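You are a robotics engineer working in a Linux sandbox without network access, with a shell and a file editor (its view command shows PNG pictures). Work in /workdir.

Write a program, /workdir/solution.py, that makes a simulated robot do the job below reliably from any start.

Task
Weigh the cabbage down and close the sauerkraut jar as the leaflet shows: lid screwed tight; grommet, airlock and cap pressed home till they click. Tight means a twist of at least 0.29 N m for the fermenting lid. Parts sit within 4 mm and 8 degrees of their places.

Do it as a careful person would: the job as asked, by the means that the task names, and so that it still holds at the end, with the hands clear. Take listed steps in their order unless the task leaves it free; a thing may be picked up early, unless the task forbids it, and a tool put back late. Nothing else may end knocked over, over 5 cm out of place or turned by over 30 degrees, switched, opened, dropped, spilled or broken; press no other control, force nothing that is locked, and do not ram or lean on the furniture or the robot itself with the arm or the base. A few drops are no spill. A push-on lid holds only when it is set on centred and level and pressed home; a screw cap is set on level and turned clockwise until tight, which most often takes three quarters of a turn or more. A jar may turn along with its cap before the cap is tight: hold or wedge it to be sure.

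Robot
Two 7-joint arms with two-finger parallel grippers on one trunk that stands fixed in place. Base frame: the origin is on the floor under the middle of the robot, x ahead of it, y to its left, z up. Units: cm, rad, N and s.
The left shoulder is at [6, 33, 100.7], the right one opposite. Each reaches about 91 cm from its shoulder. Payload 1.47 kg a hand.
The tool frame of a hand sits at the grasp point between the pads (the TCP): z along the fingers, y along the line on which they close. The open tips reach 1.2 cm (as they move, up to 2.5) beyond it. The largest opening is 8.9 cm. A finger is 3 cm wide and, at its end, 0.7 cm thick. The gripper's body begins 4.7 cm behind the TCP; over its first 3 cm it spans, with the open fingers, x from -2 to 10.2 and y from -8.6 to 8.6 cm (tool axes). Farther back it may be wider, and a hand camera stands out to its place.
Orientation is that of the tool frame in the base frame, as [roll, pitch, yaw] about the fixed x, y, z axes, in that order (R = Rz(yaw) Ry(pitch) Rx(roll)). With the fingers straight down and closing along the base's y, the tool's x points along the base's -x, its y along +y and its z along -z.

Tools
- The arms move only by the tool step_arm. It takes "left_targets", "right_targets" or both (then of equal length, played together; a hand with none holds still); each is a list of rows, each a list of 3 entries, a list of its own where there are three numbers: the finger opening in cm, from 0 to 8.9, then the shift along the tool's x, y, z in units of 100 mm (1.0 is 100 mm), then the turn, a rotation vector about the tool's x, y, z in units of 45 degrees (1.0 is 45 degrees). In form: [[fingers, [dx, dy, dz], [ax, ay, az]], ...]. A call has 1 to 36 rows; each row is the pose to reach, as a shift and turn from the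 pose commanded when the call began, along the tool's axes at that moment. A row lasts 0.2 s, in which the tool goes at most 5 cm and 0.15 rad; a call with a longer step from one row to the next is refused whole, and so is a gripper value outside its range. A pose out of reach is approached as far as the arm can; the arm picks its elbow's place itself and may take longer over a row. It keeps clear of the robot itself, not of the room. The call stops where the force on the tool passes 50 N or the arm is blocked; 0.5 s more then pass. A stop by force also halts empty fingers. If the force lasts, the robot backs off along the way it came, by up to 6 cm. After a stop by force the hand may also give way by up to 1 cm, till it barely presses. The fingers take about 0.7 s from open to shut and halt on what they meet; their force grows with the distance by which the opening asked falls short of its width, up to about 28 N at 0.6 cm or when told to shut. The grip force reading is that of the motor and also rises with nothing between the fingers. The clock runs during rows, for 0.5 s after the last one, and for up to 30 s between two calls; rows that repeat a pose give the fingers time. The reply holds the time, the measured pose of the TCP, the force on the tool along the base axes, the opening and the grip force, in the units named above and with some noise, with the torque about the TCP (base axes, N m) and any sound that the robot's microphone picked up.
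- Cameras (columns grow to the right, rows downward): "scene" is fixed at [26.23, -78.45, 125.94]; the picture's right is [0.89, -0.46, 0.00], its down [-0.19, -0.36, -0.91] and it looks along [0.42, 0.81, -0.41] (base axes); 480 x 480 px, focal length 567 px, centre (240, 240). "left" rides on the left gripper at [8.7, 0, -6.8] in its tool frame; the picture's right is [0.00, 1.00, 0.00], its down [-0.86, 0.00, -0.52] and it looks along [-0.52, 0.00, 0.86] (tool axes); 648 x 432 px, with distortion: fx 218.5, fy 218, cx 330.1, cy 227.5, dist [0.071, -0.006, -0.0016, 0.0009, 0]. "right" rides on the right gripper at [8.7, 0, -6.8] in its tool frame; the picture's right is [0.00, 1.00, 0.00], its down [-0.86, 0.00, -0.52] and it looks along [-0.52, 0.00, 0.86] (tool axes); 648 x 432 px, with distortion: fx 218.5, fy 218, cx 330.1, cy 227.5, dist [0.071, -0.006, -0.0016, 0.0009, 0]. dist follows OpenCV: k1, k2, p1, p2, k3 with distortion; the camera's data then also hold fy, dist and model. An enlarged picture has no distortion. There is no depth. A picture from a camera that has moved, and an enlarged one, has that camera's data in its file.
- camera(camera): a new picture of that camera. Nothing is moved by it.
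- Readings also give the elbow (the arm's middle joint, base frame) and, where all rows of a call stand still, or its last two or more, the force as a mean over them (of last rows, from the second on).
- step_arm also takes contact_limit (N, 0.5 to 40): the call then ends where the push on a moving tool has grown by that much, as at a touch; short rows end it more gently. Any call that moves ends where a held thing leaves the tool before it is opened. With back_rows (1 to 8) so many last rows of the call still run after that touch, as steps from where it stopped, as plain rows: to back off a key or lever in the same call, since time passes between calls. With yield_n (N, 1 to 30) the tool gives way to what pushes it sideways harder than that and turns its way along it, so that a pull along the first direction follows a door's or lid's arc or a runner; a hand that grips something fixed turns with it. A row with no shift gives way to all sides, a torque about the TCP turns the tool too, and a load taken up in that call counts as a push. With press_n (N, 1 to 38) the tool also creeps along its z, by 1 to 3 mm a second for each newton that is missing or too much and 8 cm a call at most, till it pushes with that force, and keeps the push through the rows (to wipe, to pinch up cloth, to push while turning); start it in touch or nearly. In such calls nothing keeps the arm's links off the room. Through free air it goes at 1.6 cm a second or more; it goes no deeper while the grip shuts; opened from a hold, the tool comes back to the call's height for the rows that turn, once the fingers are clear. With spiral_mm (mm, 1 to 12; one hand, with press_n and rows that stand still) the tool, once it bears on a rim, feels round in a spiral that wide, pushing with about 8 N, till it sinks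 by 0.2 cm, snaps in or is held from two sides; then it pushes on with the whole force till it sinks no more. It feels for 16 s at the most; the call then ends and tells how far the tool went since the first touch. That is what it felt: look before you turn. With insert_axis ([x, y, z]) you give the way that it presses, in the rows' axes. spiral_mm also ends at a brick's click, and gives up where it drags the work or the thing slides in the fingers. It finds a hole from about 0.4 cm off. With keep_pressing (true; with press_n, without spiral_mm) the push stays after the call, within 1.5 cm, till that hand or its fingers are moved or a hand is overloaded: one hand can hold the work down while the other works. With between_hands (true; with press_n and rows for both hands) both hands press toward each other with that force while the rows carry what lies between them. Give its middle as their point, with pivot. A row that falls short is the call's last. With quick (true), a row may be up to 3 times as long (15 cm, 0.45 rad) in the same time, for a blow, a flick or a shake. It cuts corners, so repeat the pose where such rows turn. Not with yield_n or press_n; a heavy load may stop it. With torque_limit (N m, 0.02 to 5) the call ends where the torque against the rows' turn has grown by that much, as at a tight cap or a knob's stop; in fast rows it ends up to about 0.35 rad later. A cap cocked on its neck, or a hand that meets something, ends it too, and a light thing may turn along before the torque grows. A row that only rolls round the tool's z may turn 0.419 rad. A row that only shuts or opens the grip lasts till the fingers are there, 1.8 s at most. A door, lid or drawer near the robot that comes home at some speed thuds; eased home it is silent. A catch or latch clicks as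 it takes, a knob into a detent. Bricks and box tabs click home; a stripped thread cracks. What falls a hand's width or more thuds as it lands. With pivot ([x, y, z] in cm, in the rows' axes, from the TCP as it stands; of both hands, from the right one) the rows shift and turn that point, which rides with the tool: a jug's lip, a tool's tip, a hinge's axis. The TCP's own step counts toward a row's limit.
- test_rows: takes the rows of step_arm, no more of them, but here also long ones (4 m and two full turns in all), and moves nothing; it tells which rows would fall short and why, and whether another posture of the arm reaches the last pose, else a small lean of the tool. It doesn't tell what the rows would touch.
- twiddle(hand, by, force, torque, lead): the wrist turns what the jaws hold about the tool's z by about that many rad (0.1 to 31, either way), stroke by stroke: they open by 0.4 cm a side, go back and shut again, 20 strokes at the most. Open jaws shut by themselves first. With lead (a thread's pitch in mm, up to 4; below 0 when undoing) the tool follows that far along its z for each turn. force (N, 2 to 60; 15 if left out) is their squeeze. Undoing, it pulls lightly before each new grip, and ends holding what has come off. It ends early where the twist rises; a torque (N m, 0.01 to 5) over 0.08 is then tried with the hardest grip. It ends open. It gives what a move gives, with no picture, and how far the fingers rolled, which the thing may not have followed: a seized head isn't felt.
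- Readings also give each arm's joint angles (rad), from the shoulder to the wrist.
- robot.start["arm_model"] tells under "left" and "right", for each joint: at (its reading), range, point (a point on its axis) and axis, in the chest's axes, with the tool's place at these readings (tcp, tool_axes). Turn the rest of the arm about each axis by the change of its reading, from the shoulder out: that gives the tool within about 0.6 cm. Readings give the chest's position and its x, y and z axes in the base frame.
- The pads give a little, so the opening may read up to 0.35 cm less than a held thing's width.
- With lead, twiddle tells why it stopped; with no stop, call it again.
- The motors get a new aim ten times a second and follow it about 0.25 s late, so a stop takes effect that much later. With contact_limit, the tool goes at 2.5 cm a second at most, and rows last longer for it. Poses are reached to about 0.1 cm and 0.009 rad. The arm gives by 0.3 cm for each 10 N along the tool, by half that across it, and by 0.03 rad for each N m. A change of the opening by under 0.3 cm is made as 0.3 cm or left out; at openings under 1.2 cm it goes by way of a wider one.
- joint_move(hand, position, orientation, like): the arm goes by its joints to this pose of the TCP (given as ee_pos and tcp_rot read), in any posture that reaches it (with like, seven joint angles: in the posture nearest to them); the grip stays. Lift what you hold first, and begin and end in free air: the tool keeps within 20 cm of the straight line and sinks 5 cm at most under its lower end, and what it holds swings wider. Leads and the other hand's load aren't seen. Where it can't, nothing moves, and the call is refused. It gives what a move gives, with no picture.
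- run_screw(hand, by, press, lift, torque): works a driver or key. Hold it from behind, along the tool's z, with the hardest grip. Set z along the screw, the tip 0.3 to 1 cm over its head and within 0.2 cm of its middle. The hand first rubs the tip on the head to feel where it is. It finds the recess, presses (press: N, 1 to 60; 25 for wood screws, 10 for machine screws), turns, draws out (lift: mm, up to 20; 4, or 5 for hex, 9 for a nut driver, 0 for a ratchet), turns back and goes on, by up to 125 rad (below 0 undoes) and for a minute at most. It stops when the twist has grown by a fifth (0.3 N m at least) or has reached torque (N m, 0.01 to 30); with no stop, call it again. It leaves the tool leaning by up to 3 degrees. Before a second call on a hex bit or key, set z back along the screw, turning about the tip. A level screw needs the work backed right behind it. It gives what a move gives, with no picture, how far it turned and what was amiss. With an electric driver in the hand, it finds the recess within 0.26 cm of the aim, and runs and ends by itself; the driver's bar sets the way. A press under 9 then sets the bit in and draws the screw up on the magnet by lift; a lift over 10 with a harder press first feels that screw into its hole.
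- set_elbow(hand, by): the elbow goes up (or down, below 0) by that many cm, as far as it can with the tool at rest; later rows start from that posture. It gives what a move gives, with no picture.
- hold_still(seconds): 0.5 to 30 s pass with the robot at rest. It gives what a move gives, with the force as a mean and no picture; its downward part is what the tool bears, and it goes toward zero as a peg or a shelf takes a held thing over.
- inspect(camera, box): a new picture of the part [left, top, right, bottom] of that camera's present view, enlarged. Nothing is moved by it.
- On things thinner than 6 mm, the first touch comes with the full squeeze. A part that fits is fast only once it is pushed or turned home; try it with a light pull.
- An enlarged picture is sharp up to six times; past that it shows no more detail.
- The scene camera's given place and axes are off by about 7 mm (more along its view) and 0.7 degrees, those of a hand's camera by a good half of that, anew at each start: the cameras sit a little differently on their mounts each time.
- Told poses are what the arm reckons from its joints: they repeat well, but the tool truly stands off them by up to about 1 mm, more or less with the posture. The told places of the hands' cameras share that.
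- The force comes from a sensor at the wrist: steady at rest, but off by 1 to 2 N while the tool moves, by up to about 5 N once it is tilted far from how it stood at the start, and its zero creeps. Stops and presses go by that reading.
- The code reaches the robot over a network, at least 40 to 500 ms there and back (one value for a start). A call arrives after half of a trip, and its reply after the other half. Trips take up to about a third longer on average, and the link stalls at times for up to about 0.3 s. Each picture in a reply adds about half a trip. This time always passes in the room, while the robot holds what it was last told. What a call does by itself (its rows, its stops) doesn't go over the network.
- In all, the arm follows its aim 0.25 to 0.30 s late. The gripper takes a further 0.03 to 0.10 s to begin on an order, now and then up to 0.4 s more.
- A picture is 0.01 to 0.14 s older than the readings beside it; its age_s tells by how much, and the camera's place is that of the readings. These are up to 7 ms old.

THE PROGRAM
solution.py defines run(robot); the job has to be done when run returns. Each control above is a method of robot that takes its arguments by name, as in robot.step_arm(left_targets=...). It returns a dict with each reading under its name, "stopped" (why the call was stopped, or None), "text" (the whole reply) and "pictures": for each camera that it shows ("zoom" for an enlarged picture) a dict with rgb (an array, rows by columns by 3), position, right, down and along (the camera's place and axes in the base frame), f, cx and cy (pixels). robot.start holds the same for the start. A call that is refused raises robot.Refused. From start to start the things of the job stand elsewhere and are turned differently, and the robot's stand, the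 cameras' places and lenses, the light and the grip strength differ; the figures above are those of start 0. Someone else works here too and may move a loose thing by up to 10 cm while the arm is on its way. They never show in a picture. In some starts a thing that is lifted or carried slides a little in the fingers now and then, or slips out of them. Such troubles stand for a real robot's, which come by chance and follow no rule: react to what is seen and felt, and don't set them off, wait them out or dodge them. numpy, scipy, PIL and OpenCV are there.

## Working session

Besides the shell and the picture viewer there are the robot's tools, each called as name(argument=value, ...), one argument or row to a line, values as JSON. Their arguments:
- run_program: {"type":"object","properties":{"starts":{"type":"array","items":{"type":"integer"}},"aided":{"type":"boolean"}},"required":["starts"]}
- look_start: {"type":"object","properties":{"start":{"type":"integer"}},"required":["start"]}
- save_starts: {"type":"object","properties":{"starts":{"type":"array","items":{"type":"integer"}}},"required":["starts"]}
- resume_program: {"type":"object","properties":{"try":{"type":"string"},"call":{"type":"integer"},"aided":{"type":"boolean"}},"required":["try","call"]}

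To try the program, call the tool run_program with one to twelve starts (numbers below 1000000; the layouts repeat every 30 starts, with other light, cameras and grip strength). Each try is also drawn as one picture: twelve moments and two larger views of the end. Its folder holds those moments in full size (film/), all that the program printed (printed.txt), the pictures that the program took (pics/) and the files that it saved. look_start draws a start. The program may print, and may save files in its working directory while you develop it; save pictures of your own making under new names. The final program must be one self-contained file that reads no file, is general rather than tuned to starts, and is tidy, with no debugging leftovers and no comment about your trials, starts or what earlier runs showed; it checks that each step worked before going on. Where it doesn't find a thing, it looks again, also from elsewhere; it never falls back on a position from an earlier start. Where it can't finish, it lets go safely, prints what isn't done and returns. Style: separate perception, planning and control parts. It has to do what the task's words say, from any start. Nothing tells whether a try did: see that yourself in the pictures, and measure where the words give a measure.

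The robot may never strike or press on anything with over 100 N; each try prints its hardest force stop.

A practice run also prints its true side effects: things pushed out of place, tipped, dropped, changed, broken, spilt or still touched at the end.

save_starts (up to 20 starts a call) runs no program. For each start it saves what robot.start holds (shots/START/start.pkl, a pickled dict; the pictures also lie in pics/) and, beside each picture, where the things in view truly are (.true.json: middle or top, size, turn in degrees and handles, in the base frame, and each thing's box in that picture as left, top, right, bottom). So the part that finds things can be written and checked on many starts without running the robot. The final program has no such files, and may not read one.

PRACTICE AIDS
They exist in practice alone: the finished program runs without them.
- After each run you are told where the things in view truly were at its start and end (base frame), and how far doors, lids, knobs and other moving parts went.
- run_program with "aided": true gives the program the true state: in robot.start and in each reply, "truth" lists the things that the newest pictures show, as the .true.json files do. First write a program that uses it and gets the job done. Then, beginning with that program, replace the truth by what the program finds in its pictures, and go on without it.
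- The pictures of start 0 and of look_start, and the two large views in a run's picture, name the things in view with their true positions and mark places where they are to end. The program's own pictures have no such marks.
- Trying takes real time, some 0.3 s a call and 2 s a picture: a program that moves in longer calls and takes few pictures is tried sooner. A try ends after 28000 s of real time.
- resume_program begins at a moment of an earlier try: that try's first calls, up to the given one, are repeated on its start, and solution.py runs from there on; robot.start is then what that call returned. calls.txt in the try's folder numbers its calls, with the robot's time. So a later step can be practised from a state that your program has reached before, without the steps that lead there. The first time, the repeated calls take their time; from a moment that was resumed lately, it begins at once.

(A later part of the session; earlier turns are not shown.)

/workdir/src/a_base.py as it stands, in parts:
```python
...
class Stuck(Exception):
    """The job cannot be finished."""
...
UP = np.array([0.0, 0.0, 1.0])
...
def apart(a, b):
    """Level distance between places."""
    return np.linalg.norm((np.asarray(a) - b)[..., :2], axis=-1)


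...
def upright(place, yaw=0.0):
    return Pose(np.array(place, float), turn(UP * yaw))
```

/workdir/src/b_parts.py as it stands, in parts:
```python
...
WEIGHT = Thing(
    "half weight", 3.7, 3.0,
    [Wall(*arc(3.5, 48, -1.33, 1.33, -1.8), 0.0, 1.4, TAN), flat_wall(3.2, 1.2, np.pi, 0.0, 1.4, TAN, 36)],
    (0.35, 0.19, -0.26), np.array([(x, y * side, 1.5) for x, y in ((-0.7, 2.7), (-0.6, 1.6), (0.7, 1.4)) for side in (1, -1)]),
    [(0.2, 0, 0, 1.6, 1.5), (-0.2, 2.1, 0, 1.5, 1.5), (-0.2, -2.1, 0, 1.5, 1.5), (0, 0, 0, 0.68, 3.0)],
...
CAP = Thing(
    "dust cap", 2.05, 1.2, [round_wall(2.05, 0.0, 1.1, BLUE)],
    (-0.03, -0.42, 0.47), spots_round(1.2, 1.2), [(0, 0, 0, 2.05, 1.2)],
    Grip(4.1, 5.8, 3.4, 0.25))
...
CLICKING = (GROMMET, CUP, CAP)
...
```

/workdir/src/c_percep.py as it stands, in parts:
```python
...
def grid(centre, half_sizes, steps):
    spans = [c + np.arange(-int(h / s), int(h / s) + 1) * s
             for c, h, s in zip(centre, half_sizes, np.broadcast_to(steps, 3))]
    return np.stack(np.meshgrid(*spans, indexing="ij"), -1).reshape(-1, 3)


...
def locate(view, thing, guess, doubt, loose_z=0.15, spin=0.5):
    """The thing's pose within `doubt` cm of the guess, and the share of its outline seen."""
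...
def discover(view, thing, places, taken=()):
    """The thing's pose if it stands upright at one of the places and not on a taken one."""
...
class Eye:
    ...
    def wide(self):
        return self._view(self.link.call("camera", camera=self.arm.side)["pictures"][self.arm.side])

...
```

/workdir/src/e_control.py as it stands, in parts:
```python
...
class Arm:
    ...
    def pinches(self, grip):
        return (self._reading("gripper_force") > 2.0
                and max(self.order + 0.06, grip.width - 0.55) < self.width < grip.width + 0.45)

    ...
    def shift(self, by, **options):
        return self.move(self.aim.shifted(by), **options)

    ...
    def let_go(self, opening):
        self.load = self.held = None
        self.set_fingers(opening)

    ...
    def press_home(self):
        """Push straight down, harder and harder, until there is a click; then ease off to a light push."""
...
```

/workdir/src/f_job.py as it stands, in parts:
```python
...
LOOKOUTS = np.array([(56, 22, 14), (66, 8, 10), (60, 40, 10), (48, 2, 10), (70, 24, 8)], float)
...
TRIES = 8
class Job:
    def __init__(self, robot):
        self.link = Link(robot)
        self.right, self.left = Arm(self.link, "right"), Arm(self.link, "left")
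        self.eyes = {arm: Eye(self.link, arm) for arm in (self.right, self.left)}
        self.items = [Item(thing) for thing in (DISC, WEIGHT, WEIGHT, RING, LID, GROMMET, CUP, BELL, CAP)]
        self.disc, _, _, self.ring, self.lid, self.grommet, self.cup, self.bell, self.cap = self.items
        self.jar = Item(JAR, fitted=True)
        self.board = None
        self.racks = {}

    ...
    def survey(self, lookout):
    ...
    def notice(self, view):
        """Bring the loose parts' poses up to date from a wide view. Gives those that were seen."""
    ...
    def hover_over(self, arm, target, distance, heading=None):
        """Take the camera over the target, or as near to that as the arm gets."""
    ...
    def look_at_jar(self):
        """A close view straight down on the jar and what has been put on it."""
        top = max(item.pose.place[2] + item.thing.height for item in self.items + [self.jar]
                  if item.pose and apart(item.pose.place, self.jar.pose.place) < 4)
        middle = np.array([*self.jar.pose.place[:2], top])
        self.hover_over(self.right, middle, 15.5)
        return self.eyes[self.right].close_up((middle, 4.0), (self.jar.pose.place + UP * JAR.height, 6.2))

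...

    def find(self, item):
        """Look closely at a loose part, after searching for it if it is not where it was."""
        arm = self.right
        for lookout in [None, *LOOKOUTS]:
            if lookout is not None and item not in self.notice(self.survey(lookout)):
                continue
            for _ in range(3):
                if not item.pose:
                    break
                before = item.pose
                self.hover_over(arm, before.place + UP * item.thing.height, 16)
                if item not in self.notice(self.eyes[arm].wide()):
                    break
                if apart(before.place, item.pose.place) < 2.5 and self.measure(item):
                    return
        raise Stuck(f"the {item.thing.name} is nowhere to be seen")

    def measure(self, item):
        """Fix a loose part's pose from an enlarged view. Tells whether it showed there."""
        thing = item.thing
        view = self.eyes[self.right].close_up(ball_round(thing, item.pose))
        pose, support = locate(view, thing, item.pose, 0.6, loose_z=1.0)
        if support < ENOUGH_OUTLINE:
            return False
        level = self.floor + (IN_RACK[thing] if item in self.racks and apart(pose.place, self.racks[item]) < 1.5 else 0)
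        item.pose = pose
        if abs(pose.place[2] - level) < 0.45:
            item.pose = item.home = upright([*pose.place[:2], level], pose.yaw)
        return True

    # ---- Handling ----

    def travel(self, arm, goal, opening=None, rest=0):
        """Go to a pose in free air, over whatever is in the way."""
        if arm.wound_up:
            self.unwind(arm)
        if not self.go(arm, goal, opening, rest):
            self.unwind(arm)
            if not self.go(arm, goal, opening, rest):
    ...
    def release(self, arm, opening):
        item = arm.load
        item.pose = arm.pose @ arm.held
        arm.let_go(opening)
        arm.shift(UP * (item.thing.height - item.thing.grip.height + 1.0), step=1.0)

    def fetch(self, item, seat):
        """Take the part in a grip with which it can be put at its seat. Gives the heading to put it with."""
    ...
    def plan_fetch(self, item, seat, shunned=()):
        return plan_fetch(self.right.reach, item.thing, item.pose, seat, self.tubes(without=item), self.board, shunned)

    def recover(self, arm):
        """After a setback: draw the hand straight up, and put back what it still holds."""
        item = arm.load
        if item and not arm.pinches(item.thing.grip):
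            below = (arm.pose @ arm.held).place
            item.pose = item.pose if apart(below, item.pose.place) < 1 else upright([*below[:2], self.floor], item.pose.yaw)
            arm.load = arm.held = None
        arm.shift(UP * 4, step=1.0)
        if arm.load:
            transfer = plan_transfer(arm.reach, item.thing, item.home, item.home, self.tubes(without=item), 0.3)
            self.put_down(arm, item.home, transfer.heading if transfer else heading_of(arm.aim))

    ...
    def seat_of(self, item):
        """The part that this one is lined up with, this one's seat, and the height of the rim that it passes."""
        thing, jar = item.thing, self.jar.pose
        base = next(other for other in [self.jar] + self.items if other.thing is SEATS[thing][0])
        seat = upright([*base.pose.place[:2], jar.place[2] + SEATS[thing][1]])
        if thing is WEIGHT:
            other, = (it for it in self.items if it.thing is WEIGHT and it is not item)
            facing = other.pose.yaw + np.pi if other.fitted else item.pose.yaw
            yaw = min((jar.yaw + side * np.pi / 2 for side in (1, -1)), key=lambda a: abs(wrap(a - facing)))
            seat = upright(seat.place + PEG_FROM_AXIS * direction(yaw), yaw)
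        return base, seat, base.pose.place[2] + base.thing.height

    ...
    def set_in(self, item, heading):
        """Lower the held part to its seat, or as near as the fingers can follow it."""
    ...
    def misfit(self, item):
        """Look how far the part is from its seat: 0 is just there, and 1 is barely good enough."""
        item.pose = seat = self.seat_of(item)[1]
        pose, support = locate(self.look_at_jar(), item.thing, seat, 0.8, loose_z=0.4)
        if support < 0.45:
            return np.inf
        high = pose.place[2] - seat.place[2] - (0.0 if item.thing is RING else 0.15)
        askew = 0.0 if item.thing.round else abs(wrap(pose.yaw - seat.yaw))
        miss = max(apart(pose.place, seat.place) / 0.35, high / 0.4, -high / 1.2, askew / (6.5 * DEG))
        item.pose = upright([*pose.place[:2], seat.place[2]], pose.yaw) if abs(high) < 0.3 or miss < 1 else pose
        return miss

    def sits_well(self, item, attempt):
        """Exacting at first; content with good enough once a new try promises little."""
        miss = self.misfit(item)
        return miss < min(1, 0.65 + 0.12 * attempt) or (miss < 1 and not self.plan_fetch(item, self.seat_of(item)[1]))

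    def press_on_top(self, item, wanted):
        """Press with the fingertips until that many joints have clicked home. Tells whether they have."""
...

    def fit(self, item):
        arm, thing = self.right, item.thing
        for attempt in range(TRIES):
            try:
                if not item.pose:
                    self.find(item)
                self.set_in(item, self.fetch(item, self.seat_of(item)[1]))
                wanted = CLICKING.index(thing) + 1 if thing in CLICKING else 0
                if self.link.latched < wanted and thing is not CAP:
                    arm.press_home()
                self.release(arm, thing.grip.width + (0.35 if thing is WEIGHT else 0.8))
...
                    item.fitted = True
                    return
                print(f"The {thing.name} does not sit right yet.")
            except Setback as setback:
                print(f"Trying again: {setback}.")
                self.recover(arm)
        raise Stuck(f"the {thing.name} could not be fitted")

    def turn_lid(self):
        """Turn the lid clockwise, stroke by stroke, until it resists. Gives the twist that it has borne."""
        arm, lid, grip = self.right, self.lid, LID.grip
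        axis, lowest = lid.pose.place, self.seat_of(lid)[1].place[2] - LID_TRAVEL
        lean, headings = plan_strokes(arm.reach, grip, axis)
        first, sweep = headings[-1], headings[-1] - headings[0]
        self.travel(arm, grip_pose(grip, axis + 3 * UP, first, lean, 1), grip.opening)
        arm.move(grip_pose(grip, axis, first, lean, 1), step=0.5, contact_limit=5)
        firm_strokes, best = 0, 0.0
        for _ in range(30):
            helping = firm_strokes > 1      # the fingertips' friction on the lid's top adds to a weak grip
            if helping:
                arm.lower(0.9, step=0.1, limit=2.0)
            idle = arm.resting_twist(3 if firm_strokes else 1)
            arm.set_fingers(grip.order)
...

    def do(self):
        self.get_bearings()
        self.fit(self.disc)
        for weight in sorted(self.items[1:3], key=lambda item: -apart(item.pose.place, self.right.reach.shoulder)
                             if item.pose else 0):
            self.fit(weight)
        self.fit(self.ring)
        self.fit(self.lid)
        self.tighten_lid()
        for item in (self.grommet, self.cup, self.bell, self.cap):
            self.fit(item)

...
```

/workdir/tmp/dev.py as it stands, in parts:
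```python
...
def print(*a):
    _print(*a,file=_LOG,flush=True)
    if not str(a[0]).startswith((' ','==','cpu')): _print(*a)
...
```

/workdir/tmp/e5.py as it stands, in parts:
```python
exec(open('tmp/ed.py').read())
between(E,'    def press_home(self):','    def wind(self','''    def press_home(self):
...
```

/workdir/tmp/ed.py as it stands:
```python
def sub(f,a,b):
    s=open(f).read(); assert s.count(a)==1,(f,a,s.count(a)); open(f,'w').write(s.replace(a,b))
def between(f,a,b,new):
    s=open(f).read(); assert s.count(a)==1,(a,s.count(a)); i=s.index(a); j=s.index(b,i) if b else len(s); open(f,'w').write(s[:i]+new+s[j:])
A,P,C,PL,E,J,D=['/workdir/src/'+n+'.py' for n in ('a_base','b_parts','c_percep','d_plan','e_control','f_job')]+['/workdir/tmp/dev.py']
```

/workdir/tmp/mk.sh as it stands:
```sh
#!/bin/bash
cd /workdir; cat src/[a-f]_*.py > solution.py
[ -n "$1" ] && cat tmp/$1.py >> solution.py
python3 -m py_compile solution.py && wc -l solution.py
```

```bash
cd /workdir && cat > tmp/e6.py <<'E'
exec(open('tmp/ed.py').read())
between(J,'    def find(self, item):','    def measure(self','''    def find(self, item):
        """Look closely at a loose part, after searching for it if it is not where it was."""
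        arm = self.right
        if item.pose and self.at_jar(item) and self.find_on_jar(item):
            return
        for lookout in [None, *LOOKOUTS]:
            if lookout is not None and item not in self.notice(self.survey(lookout)):
                continue
            for _ in range(3):
                if not item.pose:
                    break
                before = item.pose
                self.hover_over(arm, before.place + UP * item.thing.height, 16)
                if item not in self.notice(self.eyes[arm].wide()):
                    break
                if apart(before.place, item.pose.place) < 2.5 and self.measure(item):
                    return
        raise Stuck(f"the {item.thing.name} is nowhere to be seen")

    def at_jar(self, item):
        return apart(item.pose.place, self.jar.pose.place) < 6.5 and item.pose.place[2] > self.floor + 5

    def find_on_jar(self, item):
        """Look for a loose part in the jar's mouth or on what has been fitted. Tells whether it is there."""
        seat = self.seat_of(item)[1]
        taken = [other.pose.place for other in self.items if other.thing is item.thing and other.fitted]
        view = self.look_at_jar()
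        for heights in ([0.0], np.arange(-2.0, 4.1, 1.0)):
            places = np.concatenate([grid(self.jar.pose.place * [1, 1, 0] + UP * (seat.place[2] + height), (4, 4, 0), 0.3)
                                     for height in heights])
            pose = discover(view, item.thing, places, taken)
            if pose:
                item.pose = pose
                return True
        item.pose = upright([*item.pose.place[:2], self.floor], item.pose.yaw)
        return False

''')
between(J,'    def recover(self, arm):','        arm.shift(UP * 4, step=1.0)','''    def recover(self, arm):
        """After a setback: draw the hand straight up, and put back what it still holds."""
        item = arm.load
        if item and not arm.pinches(item.thing.grip):
            lost, before = arm.pose @ arm.held, item.pose
            arm.load = arm.held = None
            item.pose = upright(lost.place, lost.yaw)
            if not self.at_jar(item):
                item.pose = before if apart(lost.place, before.place) < 1 else upright([*lost.place[:2], self.floor], lost.yaw)
''')
between(J,'    def fit(self, item):','    def turn_lid','''    def fit(self, item):
        """Bring a part to its seat and, if it is one that clicks, press it home."""
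        arm, thing = self.right, item.thing
        wanted = CLICKING.index(thing) + 1 if thing in CLICKING else 0
        for attempt in range(TRIES):
            try:
                if not item.pose:
                    self.find(item)
                self.set_in(item, self.fetch(item, self.seat_of(item)[1]))
                if self.link.latched < wanted and thing is not CAP:
                    arm.press_home()
                self.release(arm, thing.grip.width + (0.35 if thing is WEIGHT else 0.8))
            except Setback as setback:
                print(f"Trying again: {setback}.")
                self.recover(arm)
            if item.pose and self.at_jar(item):
                if self.sits_well(item, attempt) and self.press_on_top(item, wanted):
                    item.fitted = True
                    return
                print(f"The {thing.name} does not sit right yet.")
        raise Stuck(f"the {thing.name} could not be fitted")

    def weigh_down(self):
        """The disc, then the weights, the farther one first; the second must not have pushed the first aside."""
        self.fit(self.disc)
        weights = sorted(self.weights, key=lambda item: -apart(item.pose.place, self.right.reach.shoulder) if item.pose else 0)
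        for weight in weights:
            self.fit(weight)
        for weight in weights:
            if 1 < self.misfit(weight) < np.inf and self.plan_fetch(weight, self.seat_of(weight)[1]):
                weight.fitted = False
                self.fit(weight)

''')
between(J,'        self.fit(self.disc)\n        for weight in sorted(self.items[1:3]','        self.fit(self.ring)','        self.weigh_down()\n')
sub(J,'self.disc, _, _, self.ring,','self.disc, *self.weights, self.ring,')
sub(J,'''other, = (it for it in self.items if it.thing is WEIGHT and it is not item)''','''other, = (weight for weight in self.weights if weight is not item)''')
sub(J,'''        item.pose = seat = self.seat_of(item)[1]
        pose, support = locate(self.look_at_jar(), item.thing, seat''','''        seat = self.seat_of(item)[1]
        pose, support = locate(self.look_at_jar(), item.thing, seat''')
sub(J,'''        top = max(item.pose.place[2] + item.thing.height for item in self.items + [self.jar]
                  if item.pose and apart(item.pose.place, self.jar.pose.place) < 4)
''','''        top = max(item.pose.place[2] + item.thing.height for item in self.items + [self.jar]
                  if item.pose and apart(item.pose.place, self.jar.pose.place) < 6.5)
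''')
sub(J,'''        item.pose = arm.pose @ arm.held
        arm.let_go(opening)''','''        item.pose = arm.pose @ arm.held
        arm.let_go(opening)''')
E
python3 tmp/e6.py; sed -i 's/    def do(self):/    def do(self):/' src/f_job.py; tmp/mk.sh dev
```

```text
1669 solution.py
```

run_program(
  starts=[18,10],
  aided=true,
)

```text
start 18: the program ran to its end; ended at 612 s after 320 calls; force stops 0; side effects: none; picture: runs/040_start18/film.png
truly, at the start (base frame, cm): press disc middle [62.5, 3.5, 76.7], turned -90.0 degrees; half weight middle [62.5, 12.4, 76.5], turned -90.0 degrees; half weight middle [73.0, 12.4, 76.5], turned -90.0 degrees; sealing ring middle [62.5, -7.6, 75.4], turned -90.0 degrees; float bell middle [60.0, -29.0, 76.5], turned -90.0 degrees; fermenting lid middle [62.5, -19.8, 76.6], turned -90.0 degrees; rubber grommet middle [74.0, -25.0, 77.4], turned -90.0 degrees; airlock cup middle [74.0, -30.8, 78.9], turned -90.0 degrees; dust cap middle [66.5, -31.2, 75.6], turned -90.0 degrees
truly, at the end (base frame, cm): press disc middle [81.5, -8.9, 85.3], turned -89.0 degrees; half weight middle [70.6, -2.6, 76.2], turned 111.0 degrees; half weight middle [81.5, -11.1, 85.4], turned -89.0 degrees; sealing ring middle [62.5, -7.6, 75.4], turned -90.0 degrees; float bell middle [60.0, -29.0, 76.5], turned -90.0 degrees; fermenting lid middle [62.5, -19.8, 76.6], turned -90.0 degrees; rubber grommet middle [74.0, -25.0, 77.4], turned -90.0 degrees; airlock cup middle [74.0, -30.8, 78.9], turned -90.0 degrees; dust cap middle [66.5, -31.2, 75.6], turned -90.0 degrees; slate slab middle [73.5, -9.0, 75.7], turned -90.0 degrees; sauerkraut jar middle [81.5, -9.1, 81.3], turned -89.0 degrees
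Trying again: the half weight slipped out of the fingers.
The half weight does not sit right yet.
Trying again: the fingers missed the half weight.
Trying again: the fingers met something on their way to the half weight.
Trying again: the fingers met something on their way to the half weight.
Trying again: the fingers met something on their way to the half weight.
Trying again: the fingers met something on their way to the half weight.
Trying again: the half weight is no longer between the fingers.
Trying again: the half weight is no longer between the fingers.
Trying again: the half weight is no longer between the fingers.
Not finished: the half weight could not be picked up. Not fitted: half weight, sealing ring, lid, grommet, airlock cup, float bell, dust cap.

start 10: the program ran to its end; ended at 599 s after 345 calls; force stops 0; side effects: none; picture: runs/040_start10/film.png
truly, at the start (base frame, cm): press disc middle [62.5, 3.5, 76.7], turned -90.0 degrees; half weight middle [62.5, 12.4, 76.5], turned -90.0 degrees; half weight middle [73.0, 12.4, 76.5], turned -90.0 degrees; sealing ring middle [62.5, -7.6, 75.4], turned -90.0 degrees; float bell middle [60.0, -29.0, 76.5], turned -90.0 degrees; fermenting lid middle [62.5, -19.8, 76.6], turned -90.0 degrees; rubber grommet middle [74.0, -25.0, 77.4], turned -90.0 degrees; airlock cup middle [74.0, -30.8, 78.9], turned -90.0 degrees; dust cap middle [66.5, -31.2, 75.6], turned -90.0 degrees
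truly, at the end (base frame, cm): press disc middle [81.6, -8.9, 85.3], turned -97.0 degrees; half weight middle [81.6, -6.9, 85.4], turned 86.0 degrees; half weight middle [81.4, -10.9, 85.4], turned -92.0 degrees; sealing ring middle [81.5, -9.1, 87.3], turned -94.0 degrees; fermenting lid middle [81.5, -9.0, 88.0], turned 172.0 degrees; rubber grommet middle [81.5, -9.0, 89.6], turned -59.0 degrees; airlock cup middle [81.5, -9.0, 92.2], turned -90.0 degrees; dust cap middle [81.5, -9.0, 95.5], turned -90.0 degrees; slate slab middle [73.5, -9.0, 75.7], turned -90.0 degrees; sauerkraut jar middle [81.5, -9.0, 81.3], turned -94.0 degrees
Trying again: the press disc slipped out of the fingers.
The sealing ring does not sit right yet.
The lid is tight; it bore 0.46 N m.
The jar is closed.
```

```bash
cd /workdir && awk '/== fit half/{n++} n>=2' runs/040_start18/log.txt | sed 's/  */ /g' | cut -c1-160 | grep -v "CONTACT\|measure_b" | head -42; echo; awk '/== fit press/{f=1} /== fit lid/{f=0} f' runs/040_start10/log.txt | sed 's/  */ /g' | cut -c1-150 | grep "slip\|left the\|ring\|sit" | head -20
```

```text
== fit half weight t 171.2 call 72
 [75] measure weight [62.44 12.74 75.03] s 1.00 d [0.02 0.02 0.11] tilt 0.0 yaw -89.7 err [-0.05 0.09 0.03] Ttilt 0 Tyaw -90.0
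 [79] pick_up weight [62.47 12.69 74.93] s 1.00 d [ 0.03 -0.05 0.01] tilt 0.0 yaw -89.7 err [-0.03 0.04 -0.07] Ttilt 0 Tyaw -90.0
 [81] pick_up h -10->100 lean 22 goal [62.29 11.15 74.92] merit 10.2 w 1.29 f 18.1 q [-0.13 -0.28 0.83]
 [83] HELD weight [62.28 11.18 76.97] s 0.94 d [ 0.03 -0.12 0.01] tilt 0.4 yaw 20.1 err [-0.08 0.06 -0.03] Ttilt 0 Tyaw 21.0
 [89] lower left 0.63 foot [62.31 11.23 74.98]
 [94] measure weight [62.29 11.26 75.02] s 1.00 d [0.01 0.01 0.1 ] tilt 0.0 yaw 20.9 err [-0.08 0.14 0.02] Ttilt 0 Tyaw 21.0
 [97] pick_up weight [62.3 11.17 74.9 ] s 1.00 d [ 0.01 -0.09 -0.01] tilt 0.0 yaw 20.9 err [-0.07 0.06 -0.1 ] Ttilt 0 Tyaw 21.0
 [99] pick_up h -9->60 lean 38 goal [81.5 -6.99 83.72] merit 3.5 w 1.29 f 17.1 q [-0.62 -0.2 0.49]
 [100] ['heard: thud', 'stopped in row 15 (right hand): the held thing left the tool'] z 94.23
Trying again: the half weight slipped out of the fingers.
 [103] misfit weight [82.11 -6.48 83.74] s 0.35 d [0.61 0.51 0.02] tilt 0.0 yaw 82.8 err [ 0.64 4.77 -0.16] Ttilt 0 Tyaw -89.0
The half weight does not sit right yet.
 [110] measure weight [70.77 -2.42 74.41] s 0.51 d [-0.08 0.12 -0.54] tilt 0.0 yaw 36.0 err [ 0.78 -0.08 -0.29] Ttilt 126 Tyaw 41.0
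 [113] measure weight [70.94 -2.77 73.68] s 0.54 d [ 0.13 -0.28 -1.27] tilt 0.0 yaw 36.0 err [ 0.94 -0.43 -1.02] Ttilt 126 Tyaw 41.0
 [118] measure weight [70.69 -2.34 74.75] s 0.52 d [-0.12 0.21 -0.2 ] tilt 0.0 yaw 36.1 err [0.69 0.01 0.05] Ttilt 126 Tyaw 41.0
 [121] measure weight [70.96 -2.76 73.74] s 0.54 d [ 0.14 -0.26 -1.21] tilt 0.0 yaw 35.9 err [ 0.96 -0.41 -0.96] Ttilt 126 Tyaw 41.0
 [124] measure weight [70.91 -2.67 73.86] s 0.52 d [ 0.1 -0.19 -1.09] tilt 0.0 yaw 36.0 err [ 0.91 -0.32 -0.84] Ttilt 126 Tyaw 41.0
 [129] measure weight [69.98 -1.4 74.59] s 0.60 d [-0.04 0.05 -0.36] tilt 0.0 yaw 36.1 err [-0.02 0.95 -0.11] Ttilt 126 Tyaw 41.0
 [132] pick_up weight [69.87 -1.44 74.92] s 0.51 d [-0.11 -0.04 0.01] tilt 0.0 yaw 36.1 err [-0.13 0.91 0.22] Ttilt 127 Tyaw 41.0
Trying again: the fingers missed the half weight.
 [138] measure weight [71.52 -1.59 73.93] s 0.60 d [ 0.32 -0.1 -0.99] tilt 0.0 yaw 75.6 err [ 1.08 0.35 -0.77] Ttilt 126 Tyaw 69.0
 [144] lower left 0.58 foot None
Trying again: the fingers met something on their way to the half weight.
 [148] measure weight [71.2 -1.67 74.1 ] s 0.57 d [-0.07 0.04 0.16] tilt 0.0 yaw 94.5 err [ 0.68 0.68 -0.6 ] Ttilt 126 Tyaw 88.0
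 [154] lower left 0.28 foot None
Trying again: the fingers met something on their way to the half weight.
 [159] measure weight [71.29 -1.72 74.23] s 0.55 d [-0.07 0.02 0.13] tilt 0.0 yaw 107.6 err [ 0.51 0.81 -0.47] Ttilt 126 Tyaw 101.0
 [162] measure weight [71.26 -1.7 74.22] s 0.55 d [-0.07 0.02 0.12] tilt 0.0 yaw 107.6 err [ 0.49 0.84 -0.48] Ttilt 126 Tyaw 101.0
 [165] measure weight [71.26 -1.72 74.2 ] s 0.55 d [-0.07 0.02 0.1 ] tilt 0.0 yaw 107.6 err [ 0.49 0.82 -0.5 ] Ttilt 126 Tyaw 101.0
 [170] measure weight [69.64 -2.26 73.9 ] s 0.48 d [ 0.13 0.07 -0.2 ] tilt 0.0 yaw 107.4 err [-1.14 0.27 -0.8 ] Ttilt 126 Tyaw 101.0
 [173] measure weight [70.16 -2.03 74.5 ] s 0.49 d [0.54 0.25 0.4 ] tilt 0.0 yaw 107.5 err [-0.61 0.51 -0.2 ] Ttilt 126 Tyaw 101.0
 [176] measure weight [69.65 -2.26 73.72] s 0.49 d [ 0.02 0.03 -0.38] tilt 0.0 yaw 107.5 err [-1.13 0.28 -0.98] Ttilt 126 Tyaw 101.0
 [181] measure weight [71.39 -1.68 74.17] s 0.56 d [ 0.22 0.06 -0.77] tilt 0.0 yaw 107.6 err [ 0.61 0.86 -0.53] Ttilt 126 Tyaw 101.0
 [186] lower left 1.13 foot None
Trying again: the fingers met something on their way to the half weight.
 [191] measure weight [71.21 -1.79 74.25] s 0.54 d [-0.05 0.02 0.07] tilt 0.0 yaw 111.6 err [ 0.52 0.85 -0.45] Ttilt 126 Tyaw 105.0
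 [194] measure weight [71.21 -1.78 74.2 ] s 0.54 d [-0.02 0.03 0.03] tilt 0.0 yaw 111.6 err [ 0.52 0.85 -0.5 ] Ttilt 126 Tyaw 105.0
 [197] measure weight [71.2 -1.78 74.2 ] s 0.54 d [-0.03 0.02 0.03] tilt 0.0 yaw 111.6 err [ 0.51 0.85 -0.5 ] Ttilt 126 Tyaw 105.0
 [202] measure weight [69.82 -2.34 74.2 ] s 0.49 d [0.27 0.16 0.03] tilt 0.0 yaw 111.4 err [-0.87 0.29 -0.5 ] Ttilt 126 Tyaw 105.0
 [205] measure weight [69.9 -2.28 74.2 ] s 0.49 d [0.27 0.16 0.02] tilt 0.0 yaw 111.5 err [-0.79 0.35 -0.5 ] Ttilt 126 Tyaw 105.0
 [208] measure weight [69.91 -2.28 74.2 ] s 0.49 d [0.28 0.16 0.02] tilt 0.0 yaw 111.5 err [-0.78 0.35 -0.5 ] Ttilt 126 Tyaw 105.0

 [41] ['stopped in row 10 (right hand): the held thing left the tool'] z 91.77
Trying again: the press disc slipped out of the fingers.
== fit sealing ring t 215.3 call 108
 [111] measure ng ring [62.53 -7.61 74.92] s 1.00 d [ 0.02 0.02 -0.03] tilt 0.0 err [ 0.03 -0.01 -0.03] Ttilt 0
 [114] pick_up ng ring [62.54 -7.58 74.97] s 0.98 d [0.01 0.02 0.01] tilt 0.0 err [0.04 0.02 0.02] Ttilt 0
 [118] HELD ng ring [ 79.32 -13.52 89.38] s 0.96 d [0.26 0.12 0.01] tilt 0.0 err [ 0.02 -0.02 0.03] Ttilt 0
 [130] misfit ng ring [81.52 -9.62 87.27] s 0.88 d [-0.05 -0.15 0.43] tilt 0.0 err [ 0.02 -0.12 -0.18] Ttilt 10
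The sealing ring does not sit right yet.
 [136] pick_up ng ring [81.67 -9.75 87.25] s 0.42 d [ 0.15 -0.13 -0.01] tilt 0.0 err [ 0.17 -0.25 -0.2 ] Ttilt 10
 [140] HELD ng ring [77.32 -6.21 89.98] s 0.83 d [0.13 0.04 0.64] tilt 2.6 err [0.04 0.1 0.02] Ttilt 4
 [151] misfit ng ring [81.55 -9.09 86.83] s 0.97 d [ 0.03 -0.09 -0.01] tilt 0.0 err [ 0.05 0.01 -0.02] Ttilt 0
```

```bash
cd /workdir && ls && wc -l src/*.py && cat src/a_base.py src/b_parts.py
```

```text
__pycache__
pics
runs
shots
solution.py
src
start0
tmp
   91 src/a_base.py
  200 src/b_parts.py
  304 src/c_percep.py
  180 src/d_plan.py
  209 src/e_control.py
  584 src/f_job.py
 1568 total
"""Weigh the cabbage down and close the sauerkraut jar with its fermenting lid and airlock.

The parts go on in the leaflet's order: press disc, two half weights, sealing ring, lid,
grommet, airlock cup, float bell, dust cap. Only their shapes and colours are known beforehand;
all places come from the hand cameras and from touch. Units: cm, rad, N, N m.
"""
from dataclasses import dataclass, field, replace
from functools import lru_cache
from itertools import product

import cv2
import numpy as np
from scipy.ndimage import gaussian_filter1d
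from scipy.optimize import least_squares
from scipy.spatial.transform import Rotation


class Setback(Exception):
    """A step went wrong in a way that a new try may mend."""


class Stuck(Exception):
    """The job cannot be finished."""


# ======================================================================================
# Geometry
# ======================================================================================

UP = np.array([0.0, 0.0, 1.0])
DEG = np.pi / 180


def turn(vector):
    return Rotation.from_rotvec(vector).as_matrix()


def turn_of(matrix):
    return Rotation.from_matrix(matrix).as_rotvec()


def direction(angle):
    return np.array([np.cos(angle), np.sin(angle), 0.0])


def bearing(vector):
    return np.arctan2(vector[1], vector[0])


def wrap(angle):
    return (angle + np.pi) % (2 * np.pi) - np.pi


def apart(a, b):
    """Level distance between places."""
    return np.linalg.norm((np.asarray(a) - b)[..., :2], axis=-1)


@dataclass
class Pose:
    place: np.ndarray
    axes: np.ndarray = field(default_factory=lambda: np.eye(3))

    def __matmul__(self, other):
        return Pose(self.carry(other.place), self.axes @ other.axes)

    def carry(self, points):
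        return np.asarray(points) @ self.axes.T + self.place

    def inverse(self):
        return Pose(-self.place @ self.axes, self.axes.T)

    def shifted(self, step):
        return Pose(self.place + step, self.axes)

    def turned(self, vector, about):
        matrix = turn(vector)
        return Pose(about + matrix @ (self.place - about), matrix @ self.axes)

    @property
    def yaw(self):
        return bearing(self.axes[:, 0])

    @property
    def tilt(self):
        return np.arccos(np.clip(self.axes[2, 2], -1, 1))


def upright(place, yaw=0.0):
    return Pose(np.array(place, float), turn(UP * yaw))


# ======================================================================================
# The things of the job. A thing's frame has its origin in the middle of its foot.
# ======================================================================================

# A tint weighs the logarithms of red, green and blue; a clear edge is a step of about 1 in it.
RED = np.array([2.0, -2.0, 0.0])
GREEN = np.array([-2.0, 4.0, -2.0])
BLUE = np.array([-2.0, 0.0, 2.0])
ORANGE = np.array([1.2, 0.4, -1.6])
TAN = np.array([4.0, 0.0, -3.0])
PURPLE = np.array([1.2, -2.4, 1.2])
BRIGHT = np.array([0.8, 1.7, 0.0])
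DARK = np.array([-1.0, -1.0, 0.0])


@dataclass
class Wall:
    """An upright wall: its ground plan with outward normals, its heights, and the tint behind it."""
    points: np.ndarray
    normals: np.ndarray
    low: float
    high: float
    tint: np.ndarray


def arc(radius, count, start=0.0, end=2 * np.pi, centre=0.0):
    angles = start + (end - start) * (np.arange(count) + 0.5) / count
    normals = np.stack([np.cos(angles), np.sin(angles), 0 * angles], 1)
    return radius * normals + [centre, 0.0, 0.0], normals


def round_wall(radius, low, high, tint, count=72):
    return Wall(*arc(radius, count), low, high, tint)


def oval_wall(half_length, half_width, low, high, tint, count=48):
    points, normals = arc(1.0, count)
    normals = normals / [half_length, half_width, 1]
    return Wall(points * [half_length, half_width, 0], normals / np.linalg.norm(normals, axis=1)[:, None], low, high, tint)


def bore_wall(radius, low, high, tint, count=32):
    points, normals = arc(radius, count)
    return Wall(points, -normals, low, high, tint)


def flat_wall(half_length, distance, angle, low, high, tint, count=24):
    along = np.linspace(-half_length, half_length, count)[:, None] * direction(angle + np.pi / 2)
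    return Wall(along + distance * direction(angle), np.tile(direction(angle), (count, 1)), low, high, tint)


LEAN = 31 * DEG       # at this lean of the fingers the hand camera looks straight down


@dataclass
class Grip:
    width: float          # between the fingers once they hold
    opening: float        # on the way there
    order: float          # the opening to ask for
    height: float         # of the fingers' lowest corner over the foot
    aside: float = 0.0    # of the grip from the axis
    leans: tuple = (LEAN, 42 * DEG)


@dataclass(eq=False)
class Thing:
    name: str
    radius: float
    height: float
    walls: list           # the outline that is looked for
    colour: tuple         # against the board's, as logarithms: green, red over green, blue over green
    spots: np.ndarray     # points that show this colour
    lumps: list           # the room it takes, as tubes: x, y, inner radius, outer radius, top
    grip: Grip = None
    round: bool = True


def spots_round(radius, height):
    return arc(radius, 6)[0] + UP * height


JAR_LUMPS = [(0, 0, 3.83, 4.6, 12.6), (0, 0, 4.6, 5.7, 11.0), (0, 0, 4.6, 6.5, 2.6)]
CABBAGE = Thing(
    "cabbage", 6.0, 8.6, [round_wall(4.4, 1.5, 8.6, PURPLE)],
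    (-0.4, 0.45, 0.3), spots_round(2.5, 7.5), JAR_LUMPS)
JAR = Thing(
    "jar", 3.9, 12.6, [round_wall(3.83, 12.6, 12.6, PURPLE, 96)],
    CABBAGE.colour, CABBAGE.spots, JAR_LUMPS)
DISC = Thing(
    "press disc", 3.7, 3.5, [round_wall(3.7, 0.0, 0.25, BRIGHT, 96)],
    (0.55, 0.03, -0.03), spots_round(2.2, 0.25), [(0, 0, 0, 3.7, 0.25), (0, 0, 0, 0.53, 3.5)],
    Grip(1.05, 3.5, 0.3, 2.2))
WEIGHT = Thing(
    "half weight", 3.7, 3.0,
    [Wall(*arc(3.5, 48, -1.33, 1.33, -1.8), 0.0, 1.4, TAN), flat_wall(3.2, 1.2, np.pi, 0.0, 1.4, TAN, 36)],
    (0.35, 0.19, -0.26), np.array([(x, y * side, 1.5) for x, y in ((-0.7, 2.7), (-0.6, 1.6), (0.7, 1.4)) for side in (1, -1)]),
    [(0.2, 0, 0, 1.6, 1.5), (-0.2, 2.1, 0, 1.5, 1.5), (-0.2, -2.1, 0, 1.5, 1.5), (0, 0, 0, 0.68, 3.0)],
    Grip(1.35, 3.5, 0.6, 2.2, leans=(38 * DEG, 45 * DEG)), round=False)
RING = Thing(
    "sealing ring", 4.25, 0.9, [round_wall(4.25, 0.65, 0.9, RED), bore_wall(3.4, 0.0, 0.9, RED, 48)],
    (-0.05, 0.65, -0.2), spots_round(3.85, 0.9), [(0, 0, 3.4, 4.25, 0.9)],
    Grip(0.85, 2.5, 0.2, 0.22, 3.8))
LID = Thing(
    "lid", 4.7, 3.2, [round_wall(4.7, 0.0, 1.7, GREEN), bore_wall(0.75, 3.2, 3.2, BRIGHT)],
    (0.1, -0.4, -0.31), spots_round(3.3, 1.7), [(0, 0, 0, 4.7, 1.7), (0, 0, 0, 2.1, 3.2)],
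    Grip(4.05, 5.6, 3.3, 1.95))
GROMMET = Thing(
    "grommet", 1.15, 1.9, [round_wall(1.15, 0.8, 1.9, DARK, 48)],
    (-0.6, 0.05, -0.04), spots_round(0.75, 1.9), [(0, 0, 0, 1.15, 1.9)],
    Grip(1.9, 3.4, 1.4, 1.05))
CUP = Thing(
    "airlock cup", 1.7, 7.3, [round_wall(1.72, 2.0, 7.3, ORANGE)],
    (-0.15, 0.47, -0.8), spots_round(0.8, 4.5), [(0, 0, 0, 1.72, 7.3)],
    Grip(3.4, 5.2, 2.7, 5.0))
BELL = Thing(
    "float bell", 1.2, 3.0, [round_wall(1.18, 2.95, 2.95, BRIGHT, 48)],
    (0.55, 0.03, -0.03), spots_round(0.6, 3.0), [(0, 0, 0, 1.2, 3.0)],
    Grip(2.4, 4.2, 1.7, 2.1))
CAP = Thing(
    "dust cap", 2.05, 1.2, [round_wall(2.05, 0.0, 1.1, BLUE)],
    (-0.03, -0.42, 0.47), spots_round(1.2, 1.2), [(0, 0, 0, 2.05, 1.2)],
    Grip(4.1, 5.8, 3.4, 0.25))

# In the fingers the grommet is squashed, and the bell's top lies in the hand's shadow.
IN_HAND = {GROMMET: replace(GROMMET, walls=[oval_wall(1.12, 0.88, 0.8, 1.9, DARK)]),
           BELL: replace(BELL, walls=[Wall(*arc(1.2, 24, -1.0, 1.0), 0.0, 3.0, BRIGHT)])}
CLICKING = (GROMMET, CUP, CAP)

LABEL_DISTANCE, LABEL_HALF_WIDTH, LABEL_HEIGHTS = 4.6, 2.2, (3.3, 4.3, 5.3)
IN_RACK = {GROMMET: 1.5, CUP: 0.3}    # height of the foot over the board while it stands in the rack
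RACK_LUMP = (0, 0, 0, 3.0, 2.3)

# What each part is lined up with, and the height of its foot over the jar's once it is set on.
SEATS = {DISC: (JAR, 8.6), WEIGHT: (JAR, 8.85), RING: (JAR, 11.9), LID: (RING, 11.9), GROMMET: (LID, 13.75),
         CUP: (GROMMET, 13.55), BELL: (CUP, 16.65), CAP: (CUP, 19.95)}
LID_TRAVEL = 0.5      # from set on to tight
PEG_FROM_AXIS = 1.88
THREAD_PITCH = 0.37


@dataclass(eq=False)
class Item:
    """One part of the job and where it was last seen."""
    thing: Thing
    pose: Pose = None
    home: Pose = None     # where it last stood by itself
    fitted: bool = False


# ======================================================================================
# The hand's shape, in the tool frame
# ======================================================================================

WIDE_OPEN = 8.9


def tool_axes(heading, lean=LEAN):
    """Fingers down and leaning out along the heading, the camera on the outer side."""
    return turn(UP * heading) @ turn([0, -lean, 0]) @ np.diag([1.0, -1.0, -1.0])


def heading_of(pose):
    return bearing(np.cross(UP, pose.axes[:, 1]))


def tip_length(opening):
    return np.sqrt(4.95 ** 2 - (opening / 2 - 1) ** 2) - 2.35


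def finger_boxes(opening):
    """Pad, backing bar, joint and link of both fingers, as two opposite corners each."""
    one = np.array([[(-1.5, 0.0, -4.2), (1.5, 0.68, 0.0)], [(-0.75, 0.68, -4.5), (0.75, 1.3, -0.8)],
                    [(-1.4, 0.55, -5.1), (1.4, 1.7, -3.9)], [(-0.7, 1.5, -7.5), (0.7, 2.5, -4.5)],
                    [(-0.7, 2.5, -7.5), (0.7, 3.5, -5.4)], [(-0.7, 3.5, -7.5), (0.7, 5.0, -6.2)]])
    one += [0, opening / 2, tip_length(opening)]
    return np.concatenate([one, one * [1, -1, 1]])


BODY_BOXES = np.array([[(-2.3, -5.2, -10), (2.3, 5.2, -4.7)], [(-3.8, -5.2, -24), (3.8, 5.2, -10)],
                       [(-5.8, -1.7, -12.4), (-3.3, 1.7, -8.4)], [(2, -2, -9.7), (11.1, 2, -6.5)]])


def box_edges(boxes, spacing):
    points = []
    for corners in boxes:
        for axis in range(3):
            spans = [corners[:, k] for k in range(3)]
            spans[axis] = np.linspace(*spans[axis], int(np.ptp(spans[axis]) / spacing) + 2)
            points.append(np.stack(np.meshgrid(*spans), -1).reshape(-1, 3))
    return np.unique(np.concatenate(points), axis=0)


@lru_cache(maxsize=None)
def hand_points(opening):
    fingers = finger_boxes(opening)
    tips = [0, 1, 6, 7]
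    return np.concatenate([box_edges(fingers[tips], 0.5), box_edges(np.delete(fingers, tips, 0), 1.5),
                           box_edges(BODY_BOXES, 2.5)])
```

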